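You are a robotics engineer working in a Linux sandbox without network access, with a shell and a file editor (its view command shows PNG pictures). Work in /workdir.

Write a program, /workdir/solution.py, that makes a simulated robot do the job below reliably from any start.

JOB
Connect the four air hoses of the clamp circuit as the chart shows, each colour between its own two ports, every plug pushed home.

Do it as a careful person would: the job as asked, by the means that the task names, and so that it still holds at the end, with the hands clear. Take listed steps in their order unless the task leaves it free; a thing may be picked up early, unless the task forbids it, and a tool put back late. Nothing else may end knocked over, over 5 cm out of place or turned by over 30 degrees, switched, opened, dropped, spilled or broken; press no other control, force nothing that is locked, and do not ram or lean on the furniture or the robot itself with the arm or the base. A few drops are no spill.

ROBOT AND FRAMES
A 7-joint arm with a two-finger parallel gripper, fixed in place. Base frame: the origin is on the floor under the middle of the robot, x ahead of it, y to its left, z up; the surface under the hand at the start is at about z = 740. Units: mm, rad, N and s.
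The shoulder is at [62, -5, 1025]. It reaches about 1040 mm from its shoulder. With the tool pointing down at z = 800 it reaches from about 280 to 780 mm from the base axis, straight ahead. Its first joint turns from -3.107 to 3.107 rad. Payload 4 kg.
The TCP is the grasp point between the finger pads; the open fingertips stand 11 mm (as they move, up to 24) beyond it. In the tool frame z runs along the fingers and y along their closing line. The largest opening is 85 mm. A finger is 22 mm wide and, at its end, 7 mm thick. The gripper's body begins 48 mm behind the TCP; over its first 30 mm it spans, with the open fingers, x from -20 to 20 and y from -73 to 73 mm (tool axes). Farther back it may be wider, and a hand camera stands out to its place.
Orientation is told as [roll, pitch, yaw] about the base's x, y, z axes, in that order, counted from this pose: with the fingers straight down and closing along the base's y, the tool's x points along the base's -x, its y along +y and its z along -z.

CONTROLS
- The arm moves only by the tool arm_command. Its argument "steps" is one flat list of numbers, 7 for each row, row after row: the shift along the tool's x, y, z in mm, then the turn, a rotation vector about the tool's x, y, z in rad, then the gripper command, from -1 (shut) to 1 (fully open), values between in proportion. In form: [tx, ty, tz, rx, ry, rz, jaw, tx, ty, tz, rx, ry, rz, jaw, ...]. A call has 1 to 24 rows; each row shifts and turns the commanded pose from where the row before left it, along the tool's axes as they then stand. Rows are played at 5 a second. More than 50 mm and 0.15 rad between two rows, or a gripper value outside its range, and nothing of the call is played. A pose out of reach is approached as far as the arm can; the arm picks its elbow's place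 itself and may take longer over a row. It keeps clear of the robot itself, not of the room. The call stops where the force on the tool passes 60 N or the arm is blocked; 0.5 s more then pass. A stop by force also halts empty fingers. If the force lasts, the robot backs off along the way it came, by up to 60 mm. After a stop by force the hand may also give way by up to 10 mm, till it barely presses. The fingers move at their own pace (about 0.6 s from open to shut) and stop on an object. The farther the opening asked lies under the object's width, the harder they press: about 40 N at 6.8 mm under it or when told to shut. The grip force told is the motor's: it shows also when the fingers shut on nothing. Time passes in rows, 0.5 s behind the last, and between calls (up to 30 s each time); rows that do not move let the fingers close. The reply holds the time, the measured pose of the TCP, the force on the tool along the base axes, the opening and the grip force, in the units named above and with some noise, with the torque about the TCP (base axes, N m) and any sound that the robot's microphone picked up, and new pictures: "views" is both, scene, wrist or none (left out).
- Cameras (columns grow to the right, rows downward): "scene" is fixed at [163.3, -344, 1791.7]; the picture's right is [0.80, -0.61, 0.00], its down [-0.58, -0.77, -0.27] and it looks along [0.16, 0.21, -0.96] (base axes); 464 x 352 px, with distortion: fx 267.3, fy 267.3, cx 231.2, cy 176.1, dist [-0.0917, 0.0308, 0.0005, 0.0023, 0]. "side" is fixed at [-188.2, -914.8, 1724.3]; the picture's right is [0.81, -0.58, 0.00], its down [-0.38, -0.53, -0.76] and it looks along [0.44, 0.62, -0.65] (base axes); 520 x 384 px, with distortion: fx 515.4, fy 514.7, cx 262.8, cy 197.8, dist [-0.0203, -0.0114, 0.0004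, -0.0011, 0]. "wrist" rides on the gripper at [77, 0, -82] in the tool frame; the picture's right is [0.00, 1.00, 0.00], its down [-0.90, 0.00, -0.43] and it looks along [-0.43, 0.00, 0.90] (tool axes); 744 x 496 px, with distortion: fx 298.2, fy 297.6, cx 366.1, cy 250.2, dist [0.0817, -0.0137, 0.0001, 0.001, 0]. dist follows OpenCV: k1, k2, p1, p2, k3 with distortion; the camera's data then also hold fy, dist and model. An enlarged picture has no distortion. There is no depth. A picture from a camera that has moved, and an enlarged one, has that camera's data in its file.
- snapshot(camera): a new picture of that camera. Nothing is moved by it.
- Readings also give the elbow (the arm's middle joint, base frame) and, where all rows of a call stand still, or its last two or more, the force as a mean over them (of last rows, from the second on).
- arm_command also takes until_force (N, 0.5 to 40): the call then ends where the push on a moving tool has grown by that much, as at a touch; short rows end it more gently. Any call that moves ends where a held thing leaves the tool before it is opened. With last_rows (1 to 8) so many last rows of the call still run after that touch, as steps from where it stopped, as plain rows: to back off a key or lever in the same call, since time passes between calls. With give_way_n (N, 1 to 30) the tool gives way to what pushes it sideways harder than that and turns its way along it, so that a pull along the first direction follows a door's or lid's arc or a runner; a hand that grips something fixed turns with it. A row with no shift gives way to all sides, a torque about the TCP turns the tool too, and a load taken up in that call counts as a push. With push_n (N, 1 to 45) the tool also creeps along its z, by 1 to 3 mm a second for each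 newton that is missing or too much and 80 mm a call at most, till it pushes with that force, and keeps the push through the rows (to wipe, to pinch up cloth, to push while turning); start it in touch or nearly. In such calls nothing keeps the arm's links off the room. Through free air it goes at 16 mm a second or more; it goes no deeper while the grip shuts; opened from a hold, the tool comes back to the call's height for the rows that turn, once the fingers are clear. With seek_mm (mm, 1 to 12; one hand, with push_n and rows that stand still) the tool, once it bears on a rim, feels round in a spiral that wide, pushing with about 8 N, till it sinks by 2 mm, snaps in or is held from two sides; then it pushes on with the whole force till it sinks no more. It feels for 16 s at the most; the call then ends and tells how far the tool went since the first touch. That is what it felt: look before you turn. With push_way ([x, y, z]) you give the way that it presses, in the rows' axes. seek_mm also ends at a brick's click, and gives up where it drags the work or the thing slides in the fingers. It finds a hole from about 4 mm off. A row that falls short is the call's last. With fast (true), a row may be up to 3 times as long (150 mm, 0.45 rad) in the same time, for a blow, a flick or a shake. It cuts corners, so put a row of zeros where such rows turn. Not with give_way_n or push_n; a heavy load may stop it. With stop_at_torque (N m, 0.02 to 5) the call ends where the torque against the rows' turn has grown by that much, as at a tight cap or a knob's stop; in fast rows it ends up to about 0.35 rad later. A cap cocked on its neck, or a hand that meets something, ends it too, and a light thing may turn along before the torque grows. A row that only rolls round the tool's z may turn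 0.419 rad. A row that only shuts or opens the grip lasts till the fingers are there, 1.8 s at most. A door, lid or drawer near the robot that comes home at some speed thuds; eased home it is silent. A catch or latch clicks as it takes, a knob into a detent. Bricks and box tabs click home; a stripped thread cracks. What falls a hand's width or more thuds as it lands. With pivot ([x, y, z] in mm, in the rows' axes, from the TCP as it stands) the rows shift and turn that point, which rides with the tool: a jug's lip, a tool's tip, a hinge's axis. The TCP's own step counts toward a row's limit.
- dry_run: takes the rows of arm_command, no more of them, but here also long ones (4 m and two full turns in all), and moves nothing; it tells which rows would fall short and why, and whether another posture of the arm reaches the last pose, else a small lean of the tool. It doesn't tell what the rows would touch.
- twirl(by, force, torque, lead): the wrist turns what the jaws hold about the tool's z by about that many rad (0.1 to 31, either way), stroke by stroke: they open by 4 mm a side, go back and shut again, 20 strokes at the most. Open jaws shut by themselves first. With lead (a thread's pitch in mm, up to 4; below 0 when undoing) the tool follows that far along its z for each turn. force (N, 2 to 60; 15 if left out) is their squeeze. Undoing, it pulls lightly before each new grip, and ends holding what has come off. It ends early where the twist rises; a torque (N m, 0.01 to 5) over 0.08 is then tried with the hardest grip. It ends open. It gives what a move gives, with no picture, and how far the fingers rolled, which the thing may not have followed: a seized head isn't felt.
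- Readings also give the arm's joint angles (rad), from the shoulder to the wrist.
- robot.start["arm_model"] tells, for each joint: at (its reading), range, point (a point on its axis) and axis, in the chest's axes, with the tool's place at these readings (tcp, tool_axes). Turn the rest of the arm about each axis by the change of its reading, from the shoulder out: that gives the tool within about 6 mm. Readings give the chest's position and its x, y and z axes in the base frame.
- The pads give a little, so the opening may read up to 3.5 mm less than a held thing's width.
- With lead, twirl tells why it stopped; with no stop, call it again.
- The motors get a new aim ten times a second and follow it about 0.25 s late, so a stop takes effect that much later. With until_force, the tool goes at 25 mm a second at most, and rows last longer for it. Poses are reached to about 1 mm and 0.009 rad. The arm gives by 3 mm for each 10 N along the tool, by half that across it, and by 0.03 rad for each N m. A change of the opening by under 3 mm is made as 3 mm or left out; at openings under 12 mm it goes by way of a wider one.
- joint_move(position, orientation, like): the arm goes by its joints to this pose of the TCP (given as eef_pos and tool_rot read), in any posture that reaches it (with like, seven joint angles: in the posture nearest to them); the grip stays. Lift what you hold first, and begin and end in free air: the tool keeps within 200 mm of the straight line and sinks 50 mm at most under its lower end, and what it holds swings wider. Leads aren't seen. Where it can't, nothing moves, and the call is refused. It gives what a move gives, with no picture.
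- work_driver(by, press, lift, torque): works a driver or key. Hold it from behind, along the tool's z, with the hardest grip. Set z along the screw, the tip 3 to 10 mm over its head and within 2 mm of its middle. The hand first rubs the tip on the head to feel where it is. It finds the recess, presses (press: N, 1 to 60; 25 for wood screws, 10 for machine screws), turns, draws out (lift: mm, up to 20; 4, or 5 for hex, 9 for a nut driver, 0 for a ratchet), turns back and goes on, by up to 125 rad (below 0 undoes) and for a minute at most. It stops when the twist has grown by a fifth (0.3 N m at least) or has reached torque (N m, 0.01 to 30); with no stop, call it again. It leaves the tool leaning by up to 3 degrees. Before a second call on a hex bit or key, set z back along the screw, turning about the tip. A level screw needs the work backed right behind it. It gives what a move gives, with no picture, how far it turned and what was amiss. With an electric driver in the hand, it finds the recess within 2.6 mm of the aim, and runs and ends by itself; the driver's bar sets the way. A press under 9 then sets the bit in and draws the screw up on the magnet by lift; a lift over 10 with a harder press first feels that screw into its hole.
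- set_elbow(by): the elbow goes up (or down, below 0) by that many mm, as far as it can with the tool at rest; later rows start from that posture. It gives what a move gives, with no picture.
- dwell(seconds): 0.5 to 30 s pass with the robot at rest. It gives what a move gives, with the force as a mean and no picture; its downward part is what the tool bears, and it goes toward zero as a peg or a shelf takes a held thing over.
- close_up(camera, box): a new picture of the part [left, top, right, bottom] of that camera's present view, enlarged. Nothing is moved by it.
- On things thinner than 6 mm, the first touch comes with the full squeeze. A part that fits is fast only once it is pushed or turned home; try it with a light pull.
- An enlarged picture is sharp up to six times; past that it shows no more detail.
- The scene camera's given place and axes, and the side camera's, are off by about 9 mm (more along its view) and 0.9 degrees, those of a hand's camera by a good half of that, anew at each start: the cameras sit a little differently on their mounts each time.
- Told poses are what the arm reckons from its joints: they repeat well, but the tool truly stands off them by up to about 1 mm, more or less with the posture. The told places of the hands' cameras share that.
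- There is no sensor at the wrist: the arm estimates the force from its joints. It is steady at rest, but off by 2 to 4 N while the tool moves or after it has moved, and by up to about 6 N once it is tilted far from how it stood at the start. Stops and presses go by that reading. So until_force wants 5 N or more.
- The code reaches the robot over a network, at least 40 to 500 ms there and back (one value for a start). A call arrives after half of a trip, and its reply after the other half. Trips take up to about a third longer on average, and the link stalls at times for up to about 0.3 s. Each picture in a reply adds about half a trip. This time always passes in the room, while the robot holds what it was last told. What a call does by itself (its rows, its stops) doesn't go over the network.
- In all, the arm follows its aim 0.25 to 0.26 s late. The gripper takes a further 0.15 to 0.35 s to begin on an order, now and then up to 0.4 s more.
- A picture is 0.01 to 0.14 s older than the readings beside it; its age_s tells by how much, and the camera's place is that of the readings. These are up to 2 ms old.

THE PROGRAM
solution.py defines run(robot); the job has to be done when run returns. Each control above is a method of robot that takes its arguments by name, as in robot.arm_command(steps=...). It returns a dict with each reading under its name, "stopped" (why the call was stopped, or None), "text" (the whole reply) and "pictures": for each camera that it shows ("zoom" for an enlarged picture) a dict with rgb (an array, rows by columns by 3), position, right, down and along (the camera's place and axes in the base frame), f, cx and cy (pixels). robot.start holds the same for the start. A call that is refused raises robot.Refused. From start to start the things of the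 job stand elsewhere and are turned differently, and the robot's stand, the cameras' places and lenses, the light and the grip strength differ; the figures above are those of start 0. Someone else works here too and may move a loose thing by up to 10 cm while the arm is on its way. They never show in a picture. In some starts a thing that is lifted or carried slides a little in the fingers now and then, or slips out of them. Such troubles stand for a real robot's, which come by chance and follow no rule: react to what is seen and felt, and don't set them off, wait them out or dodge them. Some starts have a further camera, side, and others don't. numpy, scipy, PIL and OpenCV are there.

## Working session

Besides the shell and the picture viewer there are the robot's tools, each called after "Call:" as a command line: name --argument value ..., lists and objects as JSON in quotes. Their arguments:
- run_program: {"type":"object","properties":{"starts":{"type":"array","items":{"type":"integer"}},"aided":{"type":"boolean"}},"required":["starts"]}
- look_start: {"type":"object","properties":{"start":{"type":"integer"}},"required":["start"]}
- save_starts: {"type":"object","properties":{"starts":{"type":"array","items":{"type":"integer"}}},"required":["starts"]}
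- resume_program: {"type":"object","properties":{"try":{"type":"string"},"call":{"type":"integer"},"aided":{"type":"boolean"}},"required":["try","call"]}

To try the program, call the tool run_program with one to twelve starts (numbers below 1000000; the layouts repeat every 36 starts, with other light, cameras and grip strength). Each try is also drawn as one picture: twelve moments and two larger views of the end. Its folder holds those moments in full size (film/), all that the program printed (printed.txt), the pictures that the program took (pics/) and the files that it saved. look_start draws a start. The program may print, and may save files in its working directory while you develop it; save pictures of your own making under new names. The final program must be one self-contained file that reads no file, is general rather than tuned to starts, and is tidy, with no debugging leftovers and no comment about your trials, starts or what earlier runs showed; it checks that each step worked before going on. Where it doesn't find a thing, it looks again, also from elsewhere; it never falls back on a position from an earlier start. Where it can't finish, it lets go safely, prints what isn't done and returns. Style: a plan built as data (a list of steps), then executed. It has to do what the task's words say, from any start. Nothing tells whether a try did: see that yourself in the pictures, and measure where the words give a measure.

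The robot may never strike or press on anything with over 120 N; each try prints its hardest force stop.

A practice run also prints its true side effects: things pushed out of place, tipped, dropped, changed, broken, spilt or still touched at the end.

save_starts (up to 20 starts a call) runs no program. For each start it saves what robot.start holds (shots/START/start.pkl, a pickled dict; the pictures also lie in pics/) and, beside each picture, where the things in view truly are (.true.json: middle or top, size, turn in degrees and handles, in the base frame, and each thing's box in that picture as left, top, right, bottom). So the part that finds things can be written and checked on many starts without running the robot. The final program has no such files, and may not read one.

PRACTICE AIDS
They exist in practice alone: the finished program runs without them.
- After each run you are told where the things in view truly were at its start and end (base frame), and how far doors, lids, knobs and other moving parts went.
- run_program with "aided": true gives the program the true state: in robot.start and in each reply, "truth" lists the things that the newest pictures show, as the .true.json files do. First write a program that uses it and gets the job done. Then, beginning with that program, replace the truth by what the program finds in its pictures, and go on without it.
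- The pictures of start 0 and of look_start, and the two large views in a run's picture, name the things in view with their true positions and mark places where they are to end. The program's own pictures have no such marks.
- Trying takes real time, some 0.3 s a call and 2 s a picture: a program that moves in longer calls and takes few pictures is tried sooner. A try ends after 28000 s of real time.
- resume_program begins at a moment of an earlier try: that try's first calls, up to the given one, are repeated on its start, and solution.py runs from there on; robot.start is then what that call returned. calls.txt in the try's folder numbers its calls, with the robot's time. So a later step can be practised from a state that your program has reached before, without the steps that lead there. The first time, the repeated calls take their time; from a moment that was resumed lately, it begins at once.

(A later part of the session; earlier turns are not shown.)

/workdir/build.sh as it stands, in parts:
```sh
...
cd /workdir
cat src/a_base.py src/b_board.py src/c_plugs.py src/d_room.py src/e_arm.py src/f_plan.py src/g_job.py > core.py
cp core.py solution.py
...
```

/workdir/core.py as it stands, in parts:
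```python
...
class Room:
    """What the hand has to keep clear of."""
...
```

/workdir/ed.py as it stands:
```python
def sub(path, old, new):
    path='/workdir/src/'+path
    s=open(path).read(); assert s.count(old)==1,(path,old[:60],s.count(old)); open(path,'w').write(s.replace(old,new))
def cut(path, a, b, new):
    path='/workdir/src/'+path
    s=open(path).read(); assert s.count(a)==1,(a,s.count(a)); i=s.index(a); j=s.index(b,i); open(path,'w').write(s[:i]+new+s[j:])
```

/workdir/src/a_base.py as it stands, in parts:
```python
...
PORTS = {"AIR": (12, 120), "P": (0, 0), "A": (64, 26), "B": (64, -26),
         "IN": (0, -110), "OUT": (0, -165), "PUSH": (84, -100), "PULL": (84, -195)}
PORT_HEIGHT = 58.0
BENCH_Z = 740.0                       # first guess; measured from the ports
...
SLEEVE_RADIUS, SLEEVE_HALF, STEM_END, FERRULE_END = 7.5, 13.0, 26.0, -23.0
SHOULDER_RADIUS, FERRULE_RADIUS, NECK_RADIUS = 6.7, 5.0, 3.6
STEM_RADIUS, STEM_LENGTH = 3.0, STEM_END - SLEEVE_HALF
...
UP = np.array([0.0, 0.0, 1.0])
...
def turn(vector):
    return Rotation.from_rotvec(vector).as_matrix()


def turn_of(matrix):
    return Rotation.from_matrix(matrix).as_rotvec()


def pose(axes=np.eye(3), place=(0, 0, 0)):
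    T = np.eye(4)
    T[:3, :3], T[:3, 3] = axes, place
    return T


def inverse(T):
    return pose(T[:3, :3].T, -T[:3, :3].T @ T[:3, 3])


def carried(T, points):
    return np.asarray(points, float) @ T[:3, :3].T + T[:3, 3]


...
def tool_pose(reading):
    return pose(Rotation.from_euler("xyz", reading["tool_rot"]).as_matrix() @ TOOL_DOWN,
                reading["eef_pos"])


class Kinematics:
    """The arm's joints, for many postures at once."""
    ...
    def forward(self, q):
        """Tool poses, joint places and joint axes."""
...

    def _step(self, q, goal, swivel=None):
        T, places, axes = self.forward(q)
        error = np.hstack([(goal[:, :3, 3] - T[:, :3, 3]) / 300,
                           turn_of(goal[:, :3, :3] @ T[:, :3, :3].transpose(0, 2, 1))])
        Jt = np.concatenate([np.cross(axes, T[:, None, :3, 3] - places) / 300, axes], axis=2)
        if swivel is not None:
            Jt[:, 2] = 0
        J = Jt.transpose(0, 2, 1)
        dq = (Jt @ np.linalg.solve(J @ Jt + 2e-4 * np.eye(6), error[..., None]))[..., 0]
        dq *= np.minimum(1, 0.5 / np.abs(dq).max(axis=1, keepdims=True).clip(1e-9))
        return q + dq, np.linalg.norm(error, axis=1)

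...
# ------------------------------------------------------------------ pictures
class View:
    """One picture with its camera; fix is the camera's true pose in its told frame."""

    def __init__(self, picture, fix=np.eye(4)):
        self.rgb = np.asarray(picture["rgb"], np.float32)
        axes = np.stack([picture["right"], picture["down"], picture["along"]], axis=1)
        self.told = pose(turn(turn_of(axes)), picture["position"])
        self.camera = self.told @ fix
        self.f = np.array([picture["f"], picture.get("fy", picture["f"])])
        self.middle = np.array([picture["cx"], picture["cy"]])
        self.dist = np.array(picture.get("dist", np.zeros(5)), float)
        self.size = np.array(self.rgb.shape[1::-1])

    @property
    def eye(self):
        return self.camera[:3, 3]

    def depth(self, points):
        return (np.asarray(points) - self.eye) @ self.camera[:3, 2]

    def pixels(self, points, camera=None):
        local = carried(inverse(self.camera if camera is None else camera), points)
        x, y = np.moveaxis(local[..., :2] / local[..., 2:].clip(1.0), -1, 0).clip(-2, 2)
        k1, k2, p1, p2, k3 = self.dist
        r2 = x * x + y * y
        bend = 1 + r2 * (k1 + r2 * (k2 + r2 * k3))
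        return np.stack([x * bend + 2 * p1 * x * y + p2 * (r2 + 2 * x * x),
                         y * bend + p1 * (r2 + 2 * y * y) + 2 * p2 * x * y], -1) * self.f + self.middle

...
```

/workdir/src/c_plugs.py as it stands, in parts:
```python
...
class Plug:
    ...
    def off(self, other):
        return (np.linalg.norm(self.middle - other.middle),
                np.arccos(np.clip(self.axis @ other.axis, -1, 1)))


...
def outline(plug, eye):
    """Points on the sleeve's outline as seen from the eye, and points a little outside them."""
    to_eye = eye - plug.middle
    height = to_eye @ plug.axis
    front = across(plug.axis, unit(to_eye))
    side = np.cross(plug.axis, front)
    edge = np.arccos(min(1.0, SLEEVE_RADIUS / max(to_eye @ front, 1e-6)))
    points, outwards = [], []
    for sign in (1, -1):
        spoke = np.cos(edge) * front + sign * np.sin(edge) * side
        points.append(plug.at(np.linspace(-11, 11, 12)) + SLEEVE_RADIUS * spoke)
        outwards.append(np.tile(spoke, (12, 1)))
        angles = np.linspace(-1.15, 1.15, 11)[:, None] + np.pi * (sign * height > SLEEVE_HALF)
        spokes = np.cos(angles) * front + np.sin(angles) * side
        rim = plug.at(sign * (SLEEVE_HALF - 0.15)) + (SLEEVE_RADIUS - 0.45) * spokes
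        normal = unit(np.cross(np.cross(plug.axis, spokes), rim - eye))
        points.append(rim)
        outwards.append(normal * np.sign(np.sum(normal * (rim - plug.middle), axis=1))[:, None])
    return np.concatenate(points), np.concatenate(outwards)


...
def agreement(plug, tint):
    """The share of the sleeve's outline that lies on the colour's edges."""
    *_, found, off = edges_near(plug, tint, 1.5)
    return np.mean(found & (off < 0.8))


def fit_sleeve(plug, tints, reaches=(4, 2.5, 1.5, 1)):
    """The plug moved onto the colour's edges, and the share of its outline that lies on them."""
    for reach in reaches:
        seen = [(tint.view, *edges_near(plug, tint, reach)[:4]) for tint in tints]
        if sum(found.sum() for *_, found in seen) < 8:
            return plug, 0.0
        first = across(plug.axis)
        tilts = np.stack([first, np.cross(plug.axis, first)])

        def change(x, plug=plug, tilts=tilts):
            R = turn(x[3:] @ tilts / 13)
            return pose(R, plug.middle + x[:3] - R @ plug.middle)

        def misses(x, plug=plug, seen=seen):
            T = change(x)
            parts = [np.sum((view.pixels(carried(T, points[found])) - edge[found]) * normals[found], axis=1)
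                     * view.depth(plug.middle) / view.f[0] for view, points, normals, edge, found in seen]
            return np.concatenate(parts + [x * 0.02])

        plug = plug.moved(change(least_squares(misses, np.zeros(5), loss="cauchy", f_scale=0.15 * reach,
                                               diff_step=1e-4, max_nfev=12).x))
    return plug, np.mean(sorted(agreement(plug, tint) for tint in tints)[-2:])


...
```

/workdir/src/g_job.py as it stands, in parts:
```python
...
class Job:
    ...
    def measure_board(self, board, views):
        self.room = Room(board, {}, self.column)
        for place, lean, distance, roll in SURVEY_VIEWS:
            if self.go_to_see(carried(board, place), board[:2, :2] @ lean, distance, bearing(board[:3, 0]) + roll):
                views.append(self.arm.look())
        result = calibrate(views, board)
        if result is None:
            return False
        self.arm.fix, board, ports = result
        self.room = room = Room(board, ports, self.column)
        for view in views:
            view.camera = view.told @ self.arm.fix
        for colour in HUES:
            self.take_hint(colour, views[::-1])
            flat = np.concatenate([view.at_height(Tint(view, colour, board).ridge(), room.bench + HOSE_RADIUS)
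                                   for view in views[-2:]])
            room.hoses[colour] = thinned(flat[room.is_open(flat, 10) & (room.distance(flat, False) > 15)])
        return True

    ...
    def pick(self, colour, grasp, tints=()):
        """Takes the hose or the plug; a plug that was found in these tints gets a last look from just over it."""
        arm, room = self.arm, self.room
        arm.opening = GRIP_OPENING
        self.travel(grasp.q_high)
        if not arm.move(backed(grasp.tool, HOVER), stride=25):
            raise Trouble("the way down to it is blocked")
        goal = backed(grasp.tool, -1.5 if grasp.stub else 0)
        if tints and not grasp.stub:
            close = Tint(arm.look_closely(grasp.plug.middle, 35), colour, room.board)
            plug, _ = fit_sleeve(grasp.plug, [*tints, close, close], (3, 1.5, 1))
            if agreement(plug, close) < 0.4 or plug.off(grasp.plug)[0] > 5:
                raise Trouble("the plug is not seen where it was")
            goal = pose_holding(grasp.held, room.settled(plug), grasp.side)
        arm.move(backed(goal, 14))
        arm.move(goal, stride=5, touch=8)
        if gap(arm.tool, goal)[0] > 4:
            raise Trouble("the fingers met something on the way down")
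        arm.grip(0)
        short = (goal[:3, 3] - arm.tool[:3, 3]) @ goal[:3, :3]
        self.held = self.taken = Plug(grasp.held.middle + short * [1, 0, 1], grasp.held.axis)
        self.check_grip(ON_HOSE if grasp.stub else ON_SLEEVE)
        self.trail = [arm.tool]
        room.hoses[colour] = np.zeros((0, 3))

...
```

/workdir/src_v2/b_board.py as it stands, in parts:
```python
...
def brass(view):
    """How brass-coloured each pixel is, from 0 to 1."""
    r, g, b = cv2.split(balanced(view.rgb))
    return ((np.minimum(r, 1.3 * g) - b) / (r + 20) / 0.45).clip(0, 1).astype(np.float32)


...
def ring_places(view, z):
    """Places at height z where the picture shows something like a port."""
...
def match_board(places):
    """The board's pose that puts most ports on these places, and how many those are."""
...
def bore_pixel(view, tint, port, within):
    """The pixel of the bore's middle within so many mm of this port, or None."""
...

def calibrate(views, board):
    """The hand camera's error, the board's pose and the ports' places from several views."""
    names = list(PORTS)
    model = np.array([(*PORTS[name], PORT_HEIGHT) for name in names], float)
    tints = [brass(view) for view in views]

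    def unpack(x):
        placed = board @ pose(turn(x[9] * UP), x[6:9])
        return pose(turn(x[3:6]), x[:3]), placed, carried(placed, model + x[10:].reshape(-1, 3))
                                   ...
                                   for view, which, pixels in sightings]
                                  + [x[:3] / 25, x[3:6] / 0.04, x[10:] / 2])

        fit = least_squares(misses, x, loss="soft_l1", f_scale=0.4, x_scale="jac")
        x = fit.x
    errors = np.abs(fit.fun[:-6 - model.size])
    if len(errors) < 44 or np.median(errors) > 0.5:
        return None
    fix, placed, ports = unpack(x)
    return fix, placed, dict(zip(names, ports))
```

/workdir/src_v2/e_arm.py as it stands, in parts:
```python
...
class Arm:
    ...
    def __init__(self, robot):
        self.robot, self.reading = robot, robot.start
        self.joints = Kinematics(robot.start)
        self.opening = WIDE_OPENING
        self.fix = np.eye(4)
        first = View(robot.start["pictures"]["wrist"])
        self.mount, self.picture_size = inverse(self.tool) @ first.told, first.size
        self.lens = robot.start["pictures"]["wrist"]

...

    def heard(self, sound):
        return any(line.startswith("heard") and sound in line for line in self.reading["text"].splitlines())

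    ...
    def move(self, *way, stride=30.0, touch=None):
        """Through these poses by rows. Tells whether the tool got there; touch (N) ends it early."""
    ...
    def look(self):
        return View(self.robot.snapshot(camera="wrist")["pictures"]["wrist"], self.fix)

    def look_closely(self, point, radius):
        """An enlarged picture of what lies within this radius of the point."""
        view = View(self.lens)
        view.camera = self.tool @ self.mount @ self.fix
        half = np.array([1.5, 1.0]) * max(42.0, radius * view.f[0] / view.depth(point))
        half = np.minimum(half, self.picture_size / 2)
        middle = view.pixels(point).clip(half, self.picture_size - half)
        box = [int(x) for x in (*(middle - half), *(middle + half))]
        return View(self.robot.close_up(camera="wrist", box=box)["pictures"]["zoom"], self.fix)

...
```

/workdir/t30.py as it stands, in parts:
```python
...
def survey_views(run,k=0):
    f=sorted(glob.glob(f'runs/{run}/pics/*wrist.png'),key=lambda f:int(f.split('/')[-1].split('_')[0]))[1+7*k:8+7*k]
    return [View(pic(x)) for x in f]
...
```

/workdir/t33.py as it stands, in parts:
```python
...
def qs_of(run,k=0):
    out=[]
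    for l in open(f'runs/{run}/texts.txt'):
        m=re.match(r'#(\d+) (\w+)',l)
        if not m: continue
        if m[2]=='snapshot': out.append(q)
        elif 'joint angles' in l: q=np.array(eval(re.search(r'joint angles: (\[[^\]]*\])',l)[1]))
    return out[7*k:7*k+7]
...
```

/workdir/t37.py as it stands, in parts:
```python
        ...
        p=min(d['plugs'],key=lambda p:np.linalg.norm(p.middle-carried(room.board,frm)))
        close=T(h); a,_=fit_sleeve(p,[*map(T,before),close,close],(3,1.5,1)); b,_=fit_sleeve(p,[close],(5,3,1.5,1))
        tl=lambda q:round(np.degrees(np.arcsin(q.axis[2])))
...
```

```bash
cd /workdir; rm -rf src_v3; cp -r src src_v3; cat > e1.py <<'EOF'
from ed import *
# ---- A: joint offsets
sub('a_base.py','''    def _step(self, q, goal, swivel=None):''','''    def stray(self, q, offsets):
        """For each posture, what takes the told pose of the hand to the true one if the joints read this far off."""
        return self.forward(q + offsets)[0] @ np.linalg.inv(self.forward(q)[0])

    def _step(self, q, goal, swivel=None):''')
cut('a_base.py','class View:','        self.f = np.array(','''class View:
    """One picture, taken in the posture q. The camera's pose as told is corrected by the two given poses."""

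    def __init__(self, picture, fix=np.eye(4), stray=np.eye(4), q=None):
        self.rgb, self.q = np.asarray(picture["rgb"], np.float32), q
        axes = np.stack([picture["right"], picture["down"], picture["along"]], axis=1)
        self.told = stray @ pose(turn(turn_of(axes)), picture["position"])
        self.camera = self.told @ fix
''')
cut('b_board.py','def calibrate(','    fix, placed, ports = unpack(x)\n    return','''def calibrate(views, board, joints):
    """The errors of the camera's mount and of the joints, the board's pose and the ports' places.

    The views are corrected by it. Gives None if they do not agree."""
    model = np.array([(*xy, PORT_HEIGHT) for xy in PORTS.values()], float)
    tints, postures = [brass(view) for view in views], np.array([view.q for view in views])
    spread = np.repeat([33, 0.05, 0.02, 1e3, 1.0], [3, 3, 7, 4, model.size])

    def unpack(x):
        fix, placed = pose(turn(x[3:6]), x[:3]), board @ pose(turn(x[16] * UP), x[13:16])
        for view, stray in zip(views, joints.stray(postures, x[6:13])):
            view.camera = stray @ view.told @ fix
        return fix, placed, carried(placed, model + x[17:].reshape(-1, 3))

    def misses(x, sightings):
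        ports = unpack(x)[2]
        return np.concatenate([(view.pixels(ports[list(seen)]) - list(seen.values())).ravel()
                               for view, seen in sightings] + [x / spread])

    x = np.zeros(len(spread))
    for within in (20, 8, 3):
        ports, sightings = unpack(x)[2], []
        for view, tint in zip(views, tints):
            pixels = [bore_pixel(view, tint, port, within) for port in ports]
            if seen := {i: pixel for i, pixel in enumerate(pixels) if pixel is not None}:
                sightings.append((view, seen))
        if len(sightings) < 4:
            return None
        fit = least_squares(misses, x, loss="soft_l1", f_scale=0.4, x_scale="jac", args=(sightings,))
        x = fit.x
    errors = np.abs(fit.fun[:-len(x)])
    if len(errors) < 50 or np.median(errors) > 0.3:
        return None
''')
sub('b_board.py','return fix, placed, dict(zip(names, ports))','return fix, x[6:13], placed, dict(zip(PORTS, ports))')
sub('a_base.py','''    def pixels(self, points, camera=None):
        local = carried(inverse(self.camera if camera is None else camera), points)''','''    def pixels(self, points):
        local = carried(inverse(self.camera), points)''')
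sub('e_arm.py','''        self.fix = np.eye(4)
''','''        self.fix, self.offsets = np.eye(4), np.zeros(7)       # errors of the camera's mount and of the joints
''')
sub('e_arm.py','''    @property
    def tool(self):
        return tool_pose(self.reading)
''','''    @property
    def stray(self):
        return self.joints.stray(self.q[None], self.offsets)[0]

    @property
    def tool(self):
        return self.stray @ tool_pose(self.reading)
''')
sub('e_arm.py','''        return View(self.robot.snapshot(camera="wrist")["pictures"]["wrist"], self.fix)''','''        return View(self.robot.snapshot(camera="wrist")["pictures"]["wrist"], self.fix, self.stray, self.q)''')
sub('e_arm.py','''["pictures"]["zoom"], self.fix)''','''["pictures"]["zoom"], self.fix, self.stray)''')
sub('e_arm.py','''    def heard(self, sound):''','''    @property
    def held_back(self):
        """Whether something in the way ended the last move."""
        return any(word in (self.reading["stopped"] or "") for word in ("force", "blocked"))

    def heard(self, sound):''')
sub('g_job.py','''        result = calibrate(views, board)
        if result is None:
            return False
        self.arm.fix, board, ports = result
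        self.room = room = Room(board, ports, self.column)
        for view in views:
            view.camera = view.told @ self.arm.fix
''','''        result = calibrate(views, board, self.joints)
        if result is None:
            return False
        self.arm.fix, self.arm.offsets, board, ports = result
        self.room = room = Room(board, ports, self.column)
''')
# ---- E: sleeve as seen, hover
sub('a_base.py','SHOULDER_RADIUS, FERRULE_RADIUS, NECK_RADIUS = 6.7, 5.0, 3.6','RIB_RADIUS, RIM_RADIUS, SHOULDER_RADIUS, FERRULE_RADIUS, NECK_RADIUS = 8.0, 7.05, 6.7, 5.0, 3.6')
sub('c_plugs.py','edge = np.arccos(min(1.0, SLEEVE_RADIUS / max','edge = np.arccos(min(1.0, RIB_RADIUS / max')
sub('c_plugs.py','np.linspace(-11, 11, 12)) + SLEEVE_RADIUS * spoke)','np.linspace(-11, 11, 12)) + RIB_RADIUS * spoke)')
sub('c_plugs.py','(SLEEVE_RADIUS - 0.45) * spokes','RIM_RADIUS * spokes')
sub('c_plugs.py','''def fit_sleeve(plug, tints, reaches=(4, 2.5, 1.5, 1)):
    """The plug moved onto the colour's edges, and the share of its outline that lies on them."""
''','''def fit_sleeve(plug, tints, reaches=(4, 2.5, 1.5, 1), level=False):
    """The plug moved onto the colour's edges, and the share of its outline that lies on them.

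    With level it keeps its height and its slope."""
    free = np.array([1, 1, not level, 1, not level])
''')
sub('c_plugs.py','''            R = turn(x[3:] @ tilts / 13)
            return pose(R, plug.middle + x[:3] - R @ plug.middle)''','''            R = turn((free * x)[3:] @ tilts / 13)
            return pose(R, plug.middle + (free * x)[:3] - R @ plug.middle)''')
sub('g_job.py','''            if agreement(plug, close) < 0.4 or plug.off(grasp.plug)[0] > 5:''','''            if agreement(plug, close) < 0.6:                  # nudged since the first look
                plug, _ = fit_sleeve(grasp.plug, [close], (6, 3, 1.5, 1), level=True)
            if agreement(plug, close) < 0.4 or plug.off(grasp.plug)[0] > 7:''')
EOF
python3 e1.py; ./build.sh; sed -i 's/b,_=fit_sleeve(p,\[close\],(5,3,1.5,1))/b,_=fit_sleeve(p,[close],(6,3,1.5,1),level=True)/' t37.py; python3 t37.py 020_start{3,11,8} | sed 's/  */ /g; s/\[ /[/g' | awk 'NR%3==0 || /FAILED/'
cat > t39.py <<'EOF'
from t30 import *
import t33,core,time
for arg in sys.argv[1:]:
    run,_,k=arg.partition(':'); k=int(k or 0); views=survey_views(run,k)
    for v,q in zip(views,t33.qs_of(run,k)): v.q=q
    K=Kinematics(pickle.load(open('shots/%s/start.pkl'%run.split('start')[1],'rb')))
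    board,count=match_board(ring_places(views[0],BENCH_Z+PORT_HEIGHT)); t=time.time()
    r=calibrate(views,board,K); fit=t33.last['r']; e=np.abs(fit.fun[:-41])
    print(arg,'ok' if r else 'FAIL','n',len(e),'med %.2f p90 %.2f'%(np.median(e),np.percentile(e,90)),fit.x[:3].round(1),np.degrees(fit.x[3:6]),(fit.x[6:13]*1e3).round(1),r and r[2][:3,3].round(1),'dev',np.abs(fit.x[17:]).max().round(1),'%.0fs'%(time.time()-t))
EOF
python3 t39.py 020_start7 020_start7:1 020_start7:2 020_start{3,4,5,8,9,10,11} 019_start{0,2,12,19} 018_start{1,6,14,18} | sed 's/  */ /g; s/\[ /[/g'
```

```text
start3 71 y tilt -13 joint 0.26 [-0. -0.2 -0.5] -6 single 0.78 [-2.7 -0.7 0. ] -13 FAILED
start3 82 y tilt -10 joint 1.00 [-0.5 -0.2 -0.2] -8 single 1.00 [-0.7 -0. 0. ] -10 
start3 188 b tilt -20 joint 0.83 [0. 0.1 -1.2] -19 single 0.85 [0. -0.1 0. ] -20 
start3 296 g tilt 0 joint 1.00 [-0.4 -0.1 0.2] 0 single 1.00 [-0.6 -0. 0. ] 0 
start3 459 b tilt -31 joint 0.85 [0.2 -0.1 -0.4] -28 single 0.80 [0.3 -0.1 0. ] -31 
start11 64 y tilt 0 joint 0.11 [0.1 -0. 1.4] -9 single 0.80 [1.6 -2.8 0. ] 0 FAILED
start11 168 b tilt 0 joint 0.80 [-0.1 0.1 0.5] -4 single 0.83 [0. 0.1 0. ] 0 
start11 291 g tilt -11 joint 1.00 [0.3 -0.2 -0.3] -9 single 1.00 [0.3 -0.3 0. ] -11 
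start11 493 r tilt 57 joint 0.02 [-0.4 -0.3 -6.1] 52 single 0.57 [-4. -6.2 0. ] 56 FAILED
start8 50 y tilt 0 joint 0.98 [0.1 0.1 0.2] 7 single 0.83 [-0.3 0.2 0. ] 0 
start8 91 y tilt 0 joint 0.02 [0.2 -0. 0.3] -3 single 1.00 [-0.5 -3.1 0. ] 0 FAILED
start8 149 b tilt 0 joint 0.89 [0.1 0. 0.2] -1 single 0.89 [-0.1 -0.3 0. ] 0 
start8 258 g tilt 0 joint 0.89 [0.1 -0.1 -0.2] -2 single 0.89 [0.1 -0.2 0. ] 0 
start8 344 g tilt 0 joint 0.76 [-0.1 -0. -0.2] -2 single 0.78 [-0.2 -0. 0. ] 0 
start8 452 r tilt 7 joint 0.89 [0.1 0.2 -0.6] -3 single 0.89 [-0. 0.2 0. ] 7 
start8 537 r tilt 0 joint 1.00 [-0.3 -0.1 -0.1] 1 single 1.00 [-0.5 -0.2 0. ] 0 
020_start7 ok n 96 med 0.07 p90 0.15 [-1.5 -4.1 -1.8] [-0.34 0.33 0.23] [0. -2.4 1.9 0.6 6.8 1.8 0. ] [387.8 -52.3 740.6] dev 0.1 3s
020_start7:1 ok n 94 med 0.06 p90 0.16 [-2. -4.1 -2.1] [-0.32 0.4 0.27] [0. -1.2 1.5 0.7 6.5 1.2 0.5] [387.8 -52.1 740.4] dev 0.2 3s
020_start7:2 ok n 94 med 0.12 p90 0.30 [-1.4 -4. -1.7] [-0.23 0.3 0.22] [0. -1.2 -0.5 0.8 7.7 0.7 -1.3] [388.1 -51.6 740. ] dev 0.1 3s
020_start3 ok n 98 med 0.10 p90 0.22 [6.3 5.4 -7.6] [-0.63 0.24 0.27] [0. -0.1 0.9 -0.3 0.6 0.7 -0.8] [387.5 -101. 740.8] dev 0.1 3s
020_start4 ok n 88 med 0.07 p90 0.15 [5.7 3.3 2.5] [0.24 0.31 0.19] [0. -2.1 -0.6 -0.4 -2. 0.2 0. ] [380.4 -379.8 741.1] dev 0.1 3s
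020_start5 ok n 94 med 0.05 p90 0.11 [-0.9 3.1 3.1] [-0.44 0.06 0.28] [0. -1.4 0.8 0.3 0.2 1.1 -0.3] [438. 50. 740.7] dev 0.1 3s
020_start8 ok n 92 med 0.07 p90 0.19 [6.6 -2.3 0.1] [-0.34 -0.45 -0.11] [0. -0.4 0.7 0.1 0.5 -0.3 -0.5] [380.4 -380.6 740.2] dev 0.1 3s
020_start9 ok n 92 med 0.04 p90 0.10 [-0.7 2.4 7.4] [-0.04 -0.16 0.3 ] [-0. 1.1 -0. -0.7 0.4 -0.5 -1.2] [438.1 -100.3 740.4] dev 0.1 3s
020_start10 ok n 92 med 0.08 p90 0.17 [8.6 -0.5 -0.2] [-0.49 -0.13 -0.34] [0. 0.7 -1.7 -0.9 -0.6 -0.3 -0.1] [437.7 50.3 740.4] dev 0.2 3s
020_start11 ok n 92 med 0.06 p90 0.12 [2.4 1.9 3.2] [-0.02 -0.21 -0.51] [0. -0.2 0.1 0.5 0.8 -0.6 1.1] [437.9 -100.6 740.2] dev 0.2 3s
019_start0 ok n 96 med 0.08 p90 0.20 [-0.7 3.9 -10. ] [0.07 -0.79 0.44] [-0. -0.2 -1.5 0.3 0.4 -0.6 -1.6] [388.2 -49.9 739.6] dev 0.1 3s
019_start2 ok n 96 med 0.05 p90 0.16 [-0.8 2.2 -3. ] [-0.2 0.21 -0.09] [0. -0.3 -0.1 0.2 0.3 -2.3 1.5] [438.1 0.7 740.5] dev 0.1 3s
019_start12 ok n 92 med 0.05 p90 0.12 [0.8 2.7 -1.1] [0.46 0.88 -0.06] [0. 0.5 -0.2 0.6 -2.5 -0.9 0.9] [387.9 0.3 741. ] dev 0.1 3s
019_start19 ok n 92 med 0.06 p90 0.13 [1.5 2.3 2.2] [-0.42 -0.02 0.06] [0. -0.8 1.1 -0. 0.1 0.5 -0.3] [438.1 -100.2 740.6] dev 0.1 3s
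018_start1 ok n 90 med 0.04 p90 0.13 [8.6 0.1 9.7] [-0.09 0. -0.01] [0. 0. 0.1 -0.8 0.1 -0.3 0.3] [380.3 -380.3 739.7] dev 0.1 3s
018_start6 ok n 92 med 0.06 p90 0.18 [4. 7.1 1.3] [-0.04 0.17 0.22] [-0. 0.7 -0.9 0.5 0.6 -0.3 -0.5] [387.9 -0.1 740.3] dev 0.2 3s
018_start14 ok n 92 med 0.06 p90 0.14 [4.2 2.6 6.9] [-0.32 -0.05 -0.23] [0. 2.3 -0.3 -1.3 0.4 -0.5 0.3] [488.5 -99.9 740. ] dev 0.2 3s
018_start18 ok n 96 med 0.06 p90 0.16 [1.6 5. -9.3] [-0.03 0.41 -0.13] [0. 1.1 -1.4 -0.8 -0.1 0. 0.6] [437.7 -49.4 740.1] dev 0.1 3s
```

```bash
cd /workdir && wc -l src/*.py && cat src/a_base.py
```

```text
  276 src/a_base.py
  119 src/b_board.py
  329 src/c_plugs.py
  136 src/d_room.py
  112 src/dev.py
  109 src/e_arm.py
  381 src/f_plan.py
  388 src/g_job.py
   13 src/peek.py
   22 src/x1.py
   38 src/x_survey.py
 1923 total
"""Connect the four air hoses of the clamp circuit.

The hand camera finds the board and is calibrated on its ports. Each plug is then found in two
or more pictures, taken with a leaning hand, stood upright over its port and pushed home.
Units: mm, rad, N. Poses are 4 x 4 matrices in the base frame unless said otherwise.
"""
import collections
import copy
import functools
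import itertools

import cv2
import numpy as np
from scipy import ndimage
from scipy.optimize import least_squares
from scipy.spatial.transform import Rotation

# ------------------------------------------------------------------ the parts
# Board frame: origin on the bench under port P, x towards the chart, y to the left, z up.
PORTS = {"AIR": (12, 120), "P": (0, 0), "A": (64, 26), "B": (64, -26),
         "IN": (0, -110), "OUT": (0, -165), "PUSH": (84, -100), "PULL": (84, -195)}
PORT_HEIGHT = 58.0
BENCH_Z = 740.0                       # first guess; measured from the ports
BENCH = ((-175, 490), (-700, 505))
SUPPLY = ((-23, 91), (87, 151), (0, 46))
BRASS_PARTS = [((x - 11, x + 11), (y - 11, y + 11), (44, PORT_HEIGHT)) for x, y in PORTS.values()] + [
    ((-43, -24), (28, 40), (24, 37)), ((-43, -24), (-40, -28), (24, 37)),       # silencers
    ((-9, 7), (-210, -186), (24, 40))]                                          # throttle screw
BLOCKS = BRASS_PARTS + [
    SUPPLY,
    ((-46, 130), (-278, 180), (0, 13)),                                         # plate
    ((43, 86), (99, 143), (44, 58)),                                            # gauge
    ((-26, 87), (-53, 53), (0, 46)), ((86, 120), (-25, 25), (0, 50)),           # valve, its button
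    ((-25, 23), (-189, -82), (0, 46)),                                          # throttle
    ((51, 103), (-211, -81), (0, 46)), ((72, 96), (-254, -210), (18, 42)),      # cylinder, its rod
    ((485, 560), (-700, 505), (0, 90))]                                         # back rail
SUPPLY_LINE = np.array([(88, 120, 26), (120, 120, 24), (141, 128, 14), (162, 149, 6), (190, 190, 5),
                        (215, 210, 5), (245, 222, 5), (300, 229, 5), (485, 238, 5)], float)
CHART_FOOT, CHART_TOP, CHART_SPAN = (240, 0), (385, 280), (-262, 162)
# The lines of the chart's legend, in the order of work, and where the colour swatch of each is.
LEGEND = {("OUT", "PUSH"): (253, 122, 26), ("AIR", "P"): (267, 122, 53),
          ("B", "PULL"): (253, -72, 26), ("A", "IN"): (267, -72, 53)}

# A plug, along its axis from the middle of the coloured sleeve.
SLEEVE_RADIUS, SLEEVE_HALF, STEM_END, FERRULE_END = 7.5, 13.0, 26.0, -23.0
RIB_RADIUS, RIM_RADIUS, SHOULDER_RADIUS, FERRULE_RADIUS, NECK_RADIUS = 8.0, 7.05, 6.7, 5.0, 3.6
STEM_RADIUS, STEM_LENGTH = 3.0, STEM_END - SLEEVE_HALF
HOSE_RADIUS, HOSE_LENGTH = 2.0, 290.0
HUES = {"red": 2.5, "yellow": 44.5, "green": 135.0, "blue": 219.5}

UP = np.array([0.0, 0.0, 1.0])
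TOOL_DOWN = np.diag([-1.0, 1.0, -1.0])


class Trouble(Exception):
    """A step did not work; the message says how."""


# ------------------------------------------------------------------ geometry
def unit(v):
    v = np.asarray(v, float)
    return v / np.maximum(np.linalg.norm(v, axis=-1, keepdims=True), 1e-12)


def heading(angle):
    return np.array([np.cos(angle), np.sin(angle), 0.0])


def bearing(vector):
    return np.arctan2(vector[1], vector[0])


def wrap(angle):
    return (angle + np.pi) % (2 * np.pi) - np.pi


def turn(vector):
    return Rotation.from_rotvec(vector).as_matrix()


def turn_of(matrix):
    return Rotation.from_matrix(matrix).as_rotvec()


def pose(axes=np.eye(3), place=(0, 0, 0)):
    T = np.eye(4)
    T[:3, :3], T[:3, 3] = axes, place
    return T


def inverse(T):
    return pose(T[:3, :3].T, -T[:3, :3].T @ T[:3, 3])


def carried(T, points):
    return np.asarray(points, float) @ T[:3, :3].T + T[:3, 3]


def shifted(T, by):
    return pose(T[:3, :3], T[:3, 3] + by)


def across(axis, hint=UP):
    """The unit vector square to the axis that is nearest to the hint."""
    rest = hint - axis * (hint @ axis)
    return unit(rest) if np.linalg.norm(rest) > 1e-6 else across(axis, np.roll(hint, 1))


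def between(A, B, shares):
    """Poses on the straight way from A to B."""
    shares = np.asarray(shares, float)[:, None]
    T = np.tile(np.eye(4), (len(shares), 1, 1))
    T[:, :3, :3] = A[:3, :3] @ turn(shares * turn_of(A[:3, :3].T @ B[:3, :3]))
    T[:, :3, 3] = A[:3, 3] + shares * (B[:3, 3] - A[:3, 3])
    return T


def gap(A, B):
    """Distance and angle between two poses."""
    return np.linalg.norm(B[:3, 3] - A[:3, 3]), np.linalg.norm(turn_of(A[:3, :3].T @ B[:3, :3]))


def cut_up(way, stride, angle):
    """A list of poses, cut into steps of at most this stride and angle (the first left out)."""
    steps = []
    for A, B in zip(way, way[1:]):
        far, turned = gap(A, B)
        n = max(1, int(np.ceil(max(far / stride, turned / angle))))
        steps.extend(between(A, B, np.arange(1, n + 1) / n))
    return np.array(steps)


def tool_pose(reading):
    return pose(Rotation.from_euler("xyz", reading["tool_rot"]).as_matrix() @ TOOL_DOWN,
                reading["eef_pos"])


class Kinematics:
    """The arm's joints, for many postures at once."""

    def __init__(self, start):
        model = start["arm_model"]
        chest = pose(np.array(start["chest axes"], float).T, start["chest position"])
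        self.at = np.array(model["at"])
        self.low, self.high = np.array(model["range"]).T
        self.points = carried(chest, model["point"])
        self.axes = unit(np.array(model["axis"]) @ chest[:3, :3].T)
        self.tool = chest @ pose(turn(turn_of(np.array(model["tool_axes"]).T)), model["tcp"])
        self.cross = np.cross(np.eye(3), self.axes[:, None, :])

    def forward(self, q):
        """Tool poses, joint places and joint axes."""
        R, t = np.tile(np.eye(3), (len(q), 1, 1)), np.zeros((len(q), 3))
        places, axes = np.empty((2, len(q), 7, 3))
        for i, K in enumerate(self.cross):
            places[:, i], axes[:, i] = R @ self.points[i] + t, R @ self.axes[i]
            d = (q[:, i] - self.at[i])[:, None, None]
            R = R @ (np.eye(3) + np.sin(d) * K + (1 - np.cos(d)) * (K @ K))
            t = places[:, i] - R @ self.points[i]
        T = np.tile(np.eye(4), (len(q), 1, 1))
        T[:, :3, :3], T[:, :3, 3] = R @ self.tool[:3, :3], R @ self.tool[:3, 3] + t
        return T, places, axes

    def stray(self, q, offsets):
        """For each posture, what takes the told pose of the hand to the true one if the joints read this far off."""
        return self.forward(q + offsets)[0] @ np.linalg.inv(self.forward(q)[0])

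    def _step(self, q, goal, swivel=None):
        T, places, axes = self.forward(q)
        error = np.hstack([(goal[:, :3, 3] - T[:, :3, 3]) / 300,
                           turn_of(goal[:, :3, :3] @ T[:, :3, :3].transpose(0, 2, 1))])
        Jt = np.concatenate([np.cross(axes, T[:, None, :3, 3] - places) / 300, axes], axis=2)
        if swivel is not None:
            Jt[:, 2] = 0
        J = Jt.transpose(0, 2, 1)
        dq = (Jt @ np.linalg.solve(J @ Jt + 2e-4 * np.eye(6), error[..., None]))[..., 0]
        dq *= np.minimum(1, 0.5 / np.abs(dq).max(axis=1, keepdims=True).clip(1e-9))
        return q + dq, np.linalg.norm(error, axis=1)

    def margin(self, q):
        """How far the postures are from the joints' ends, a stretched elbow or wrist and the robot's back."""
        ends = np.minimum(q - self.low, self.high - q).min(axis=-1)
        return np.min([ends, q[..., 3] - 0.25, q[..., 5] - 0.2, 2.5 - np.abs(q[..., 0])], axis=0)

    def solve(self, goals, swivel):
        """Elbow-up postures with the third joint at swivel, and their margins (below 0: none)."""
        wrist = goals[:, :3, 3] - 310 * goals[:, :3, 2] - self.points[0]
        q = np.tile([0.0, 0.7, 0.0, 1.4, 0.0, 1.0, 0.0], (len(goals), 1))
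        q[:, 0], q[:, 2] = np.arctan2(wrist[:, 1], wrist[:, 0]), swivel
        T = self.forward(q)[0]
        q[:, 6] = -np.arctan2(np.sum(goals[:, :3, 0] * T[:, :3, 1], axis=1),
                              np.sum(goals[:, :3, 0] * T[:, :3, 0], axis=1))
        for _ in range(22):
            q, error = self._step(q, goals, swivel)
        q = wrap(q)
        return q, np.where((error < 2e-3) & (q[:, 1] > -0.5), self.margin(q), -1.0)

    def follow(self, q, ways):
        """Postures along ways (n, steps, 4, 4) as rows would move the arm, and their margins."""
        trail, margin = [], self.margin(q)
        for goal in ways.transpose(1, 0, 2, 3):
            before = q
            for _ in range(3):
                q, error = self._step(q, goal)
            jerky = (error > 5e-3) | (np.abs(q - before).max(axis=1) > 0.7)
            margin = np.minimum(margin, np.where(jerky, -1.0, self.margin(q)))
            trail.append(q)
        return np.stack(trail, axis=1), margin


# ------------------------------------------------------------------ pictures
class View:
    """One picture, taken in the posture q. The camera's pose as told is corrected by the two given poses."""

    def __init__(self, picture, fix=np.eye(4), stray=np.eye(4), q=None):
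        self.rgb, self.q = np.asarray(picture["rgb"], np.float32), q
        axes = np.stack([picture["right"], picture["down"], picture["along"]], axis=1)
        self.told = stray @ pose(turn(turn_of(axes)), picture["position"])
        self.camera = self.told @ fix
        self.f = np.array([picture["f"], picture.get("fy", picture["f"])])
        self.middle = np.array([picture["cx"], picture["cy"]])
        self.dist = np.array(picture.get("dist", np.zeros(5)), float)
        self.size = np.array(self.rgb.shape[1::-1])

    @property
    def eye(self):
        return self.camera[:3, 3]

    def depth(self, points):
        return (np.asarray(points) - self.eye) @ self.camera[:3, 2]

    def pixels(self, points):
        local = carried(inverse(self.camera), points)
        x, y = np.moveaxis(local[..., :2] / local[..., 2:].clip(1.0), -1, 0).clip(-2, 2)
        k1, k2, p1, p2, k3 = self.dist
        r2 = x * x + y * y
        bend = 1 + r2 * (k1 + r2 * (k2 + r2 * k3))
        return np.stack([x * bend + 2 * p1 * x * y + p2 * (r2 + 2 * x * x),
                         y * bend + p1 * (r2 + 2 * y * y) + 2 * p2 * x * y], -1) * self.f + self.middle

    def rays(self, pixels):
        if not len(pixels):
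            return np.zeros((0, 3))
        K = np.array([[self.f[0], 0, self.middle[0]], [0, self.f[1], self.middle[1]], [0, 0, 1]])
        flat = cv2.undistortPoints(np.asarray(pixels, float).reshape(-1, 1, 2), K, self.dist)[:, 0]
        return unit(np.c_[flat, np.ones(len(flat))] @ self.camera[:3, :3].T)

    def at_height(self, pixels, z):
        rays = self.rays(pixels)
        return self.eye + rays * ((z - self.eye[2]) / rays[:, 2])[:, None]

    def shows(self, pixels, rim=2):
        return np.all((pixels >= rim) & (pixels <= self.size - 1 - rim), axis=-1)


def sample(image, pixels):
    """The image's values at these pixels, interpolated; 0 outside."""
    flat = np.asarray(pixels, np.float32).reshape(-1, 2)
    grid = np.pad(flat, ((0, -len(flat) % 512), (0, 0))).reshape(-1, 512, 2)
    values = cv2.remap(image, grid, None, cv2.INTER_LINEAR)
    return values.reshape(-1, *image.shape[2:])[:len(flat)].reshape(*np.shape(pixels)[:-1], *image.shape[2:])


def balanced(rgb):
    """The picture without its colour cast, judged by its grey parts."""
    few = rgb[::4, ::4].reshape(-1, 3)
    few = few[(few.min(axis=1) > 25) & (few.max(axis=1) < 245)]
    gain = np.ones(3, np.float32)
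    for spread in (0.3, 0.15):
        even = few * gain
        grey = few[np.ptp(even, axis=1) < spread * even.max(axis=1)]
        if len(grey) > 100:
            gain = np.median(grey.mean(axis=1, keepdims=True) / grey, axis=0)
    return rgb * gain.astype(np.float32)
```

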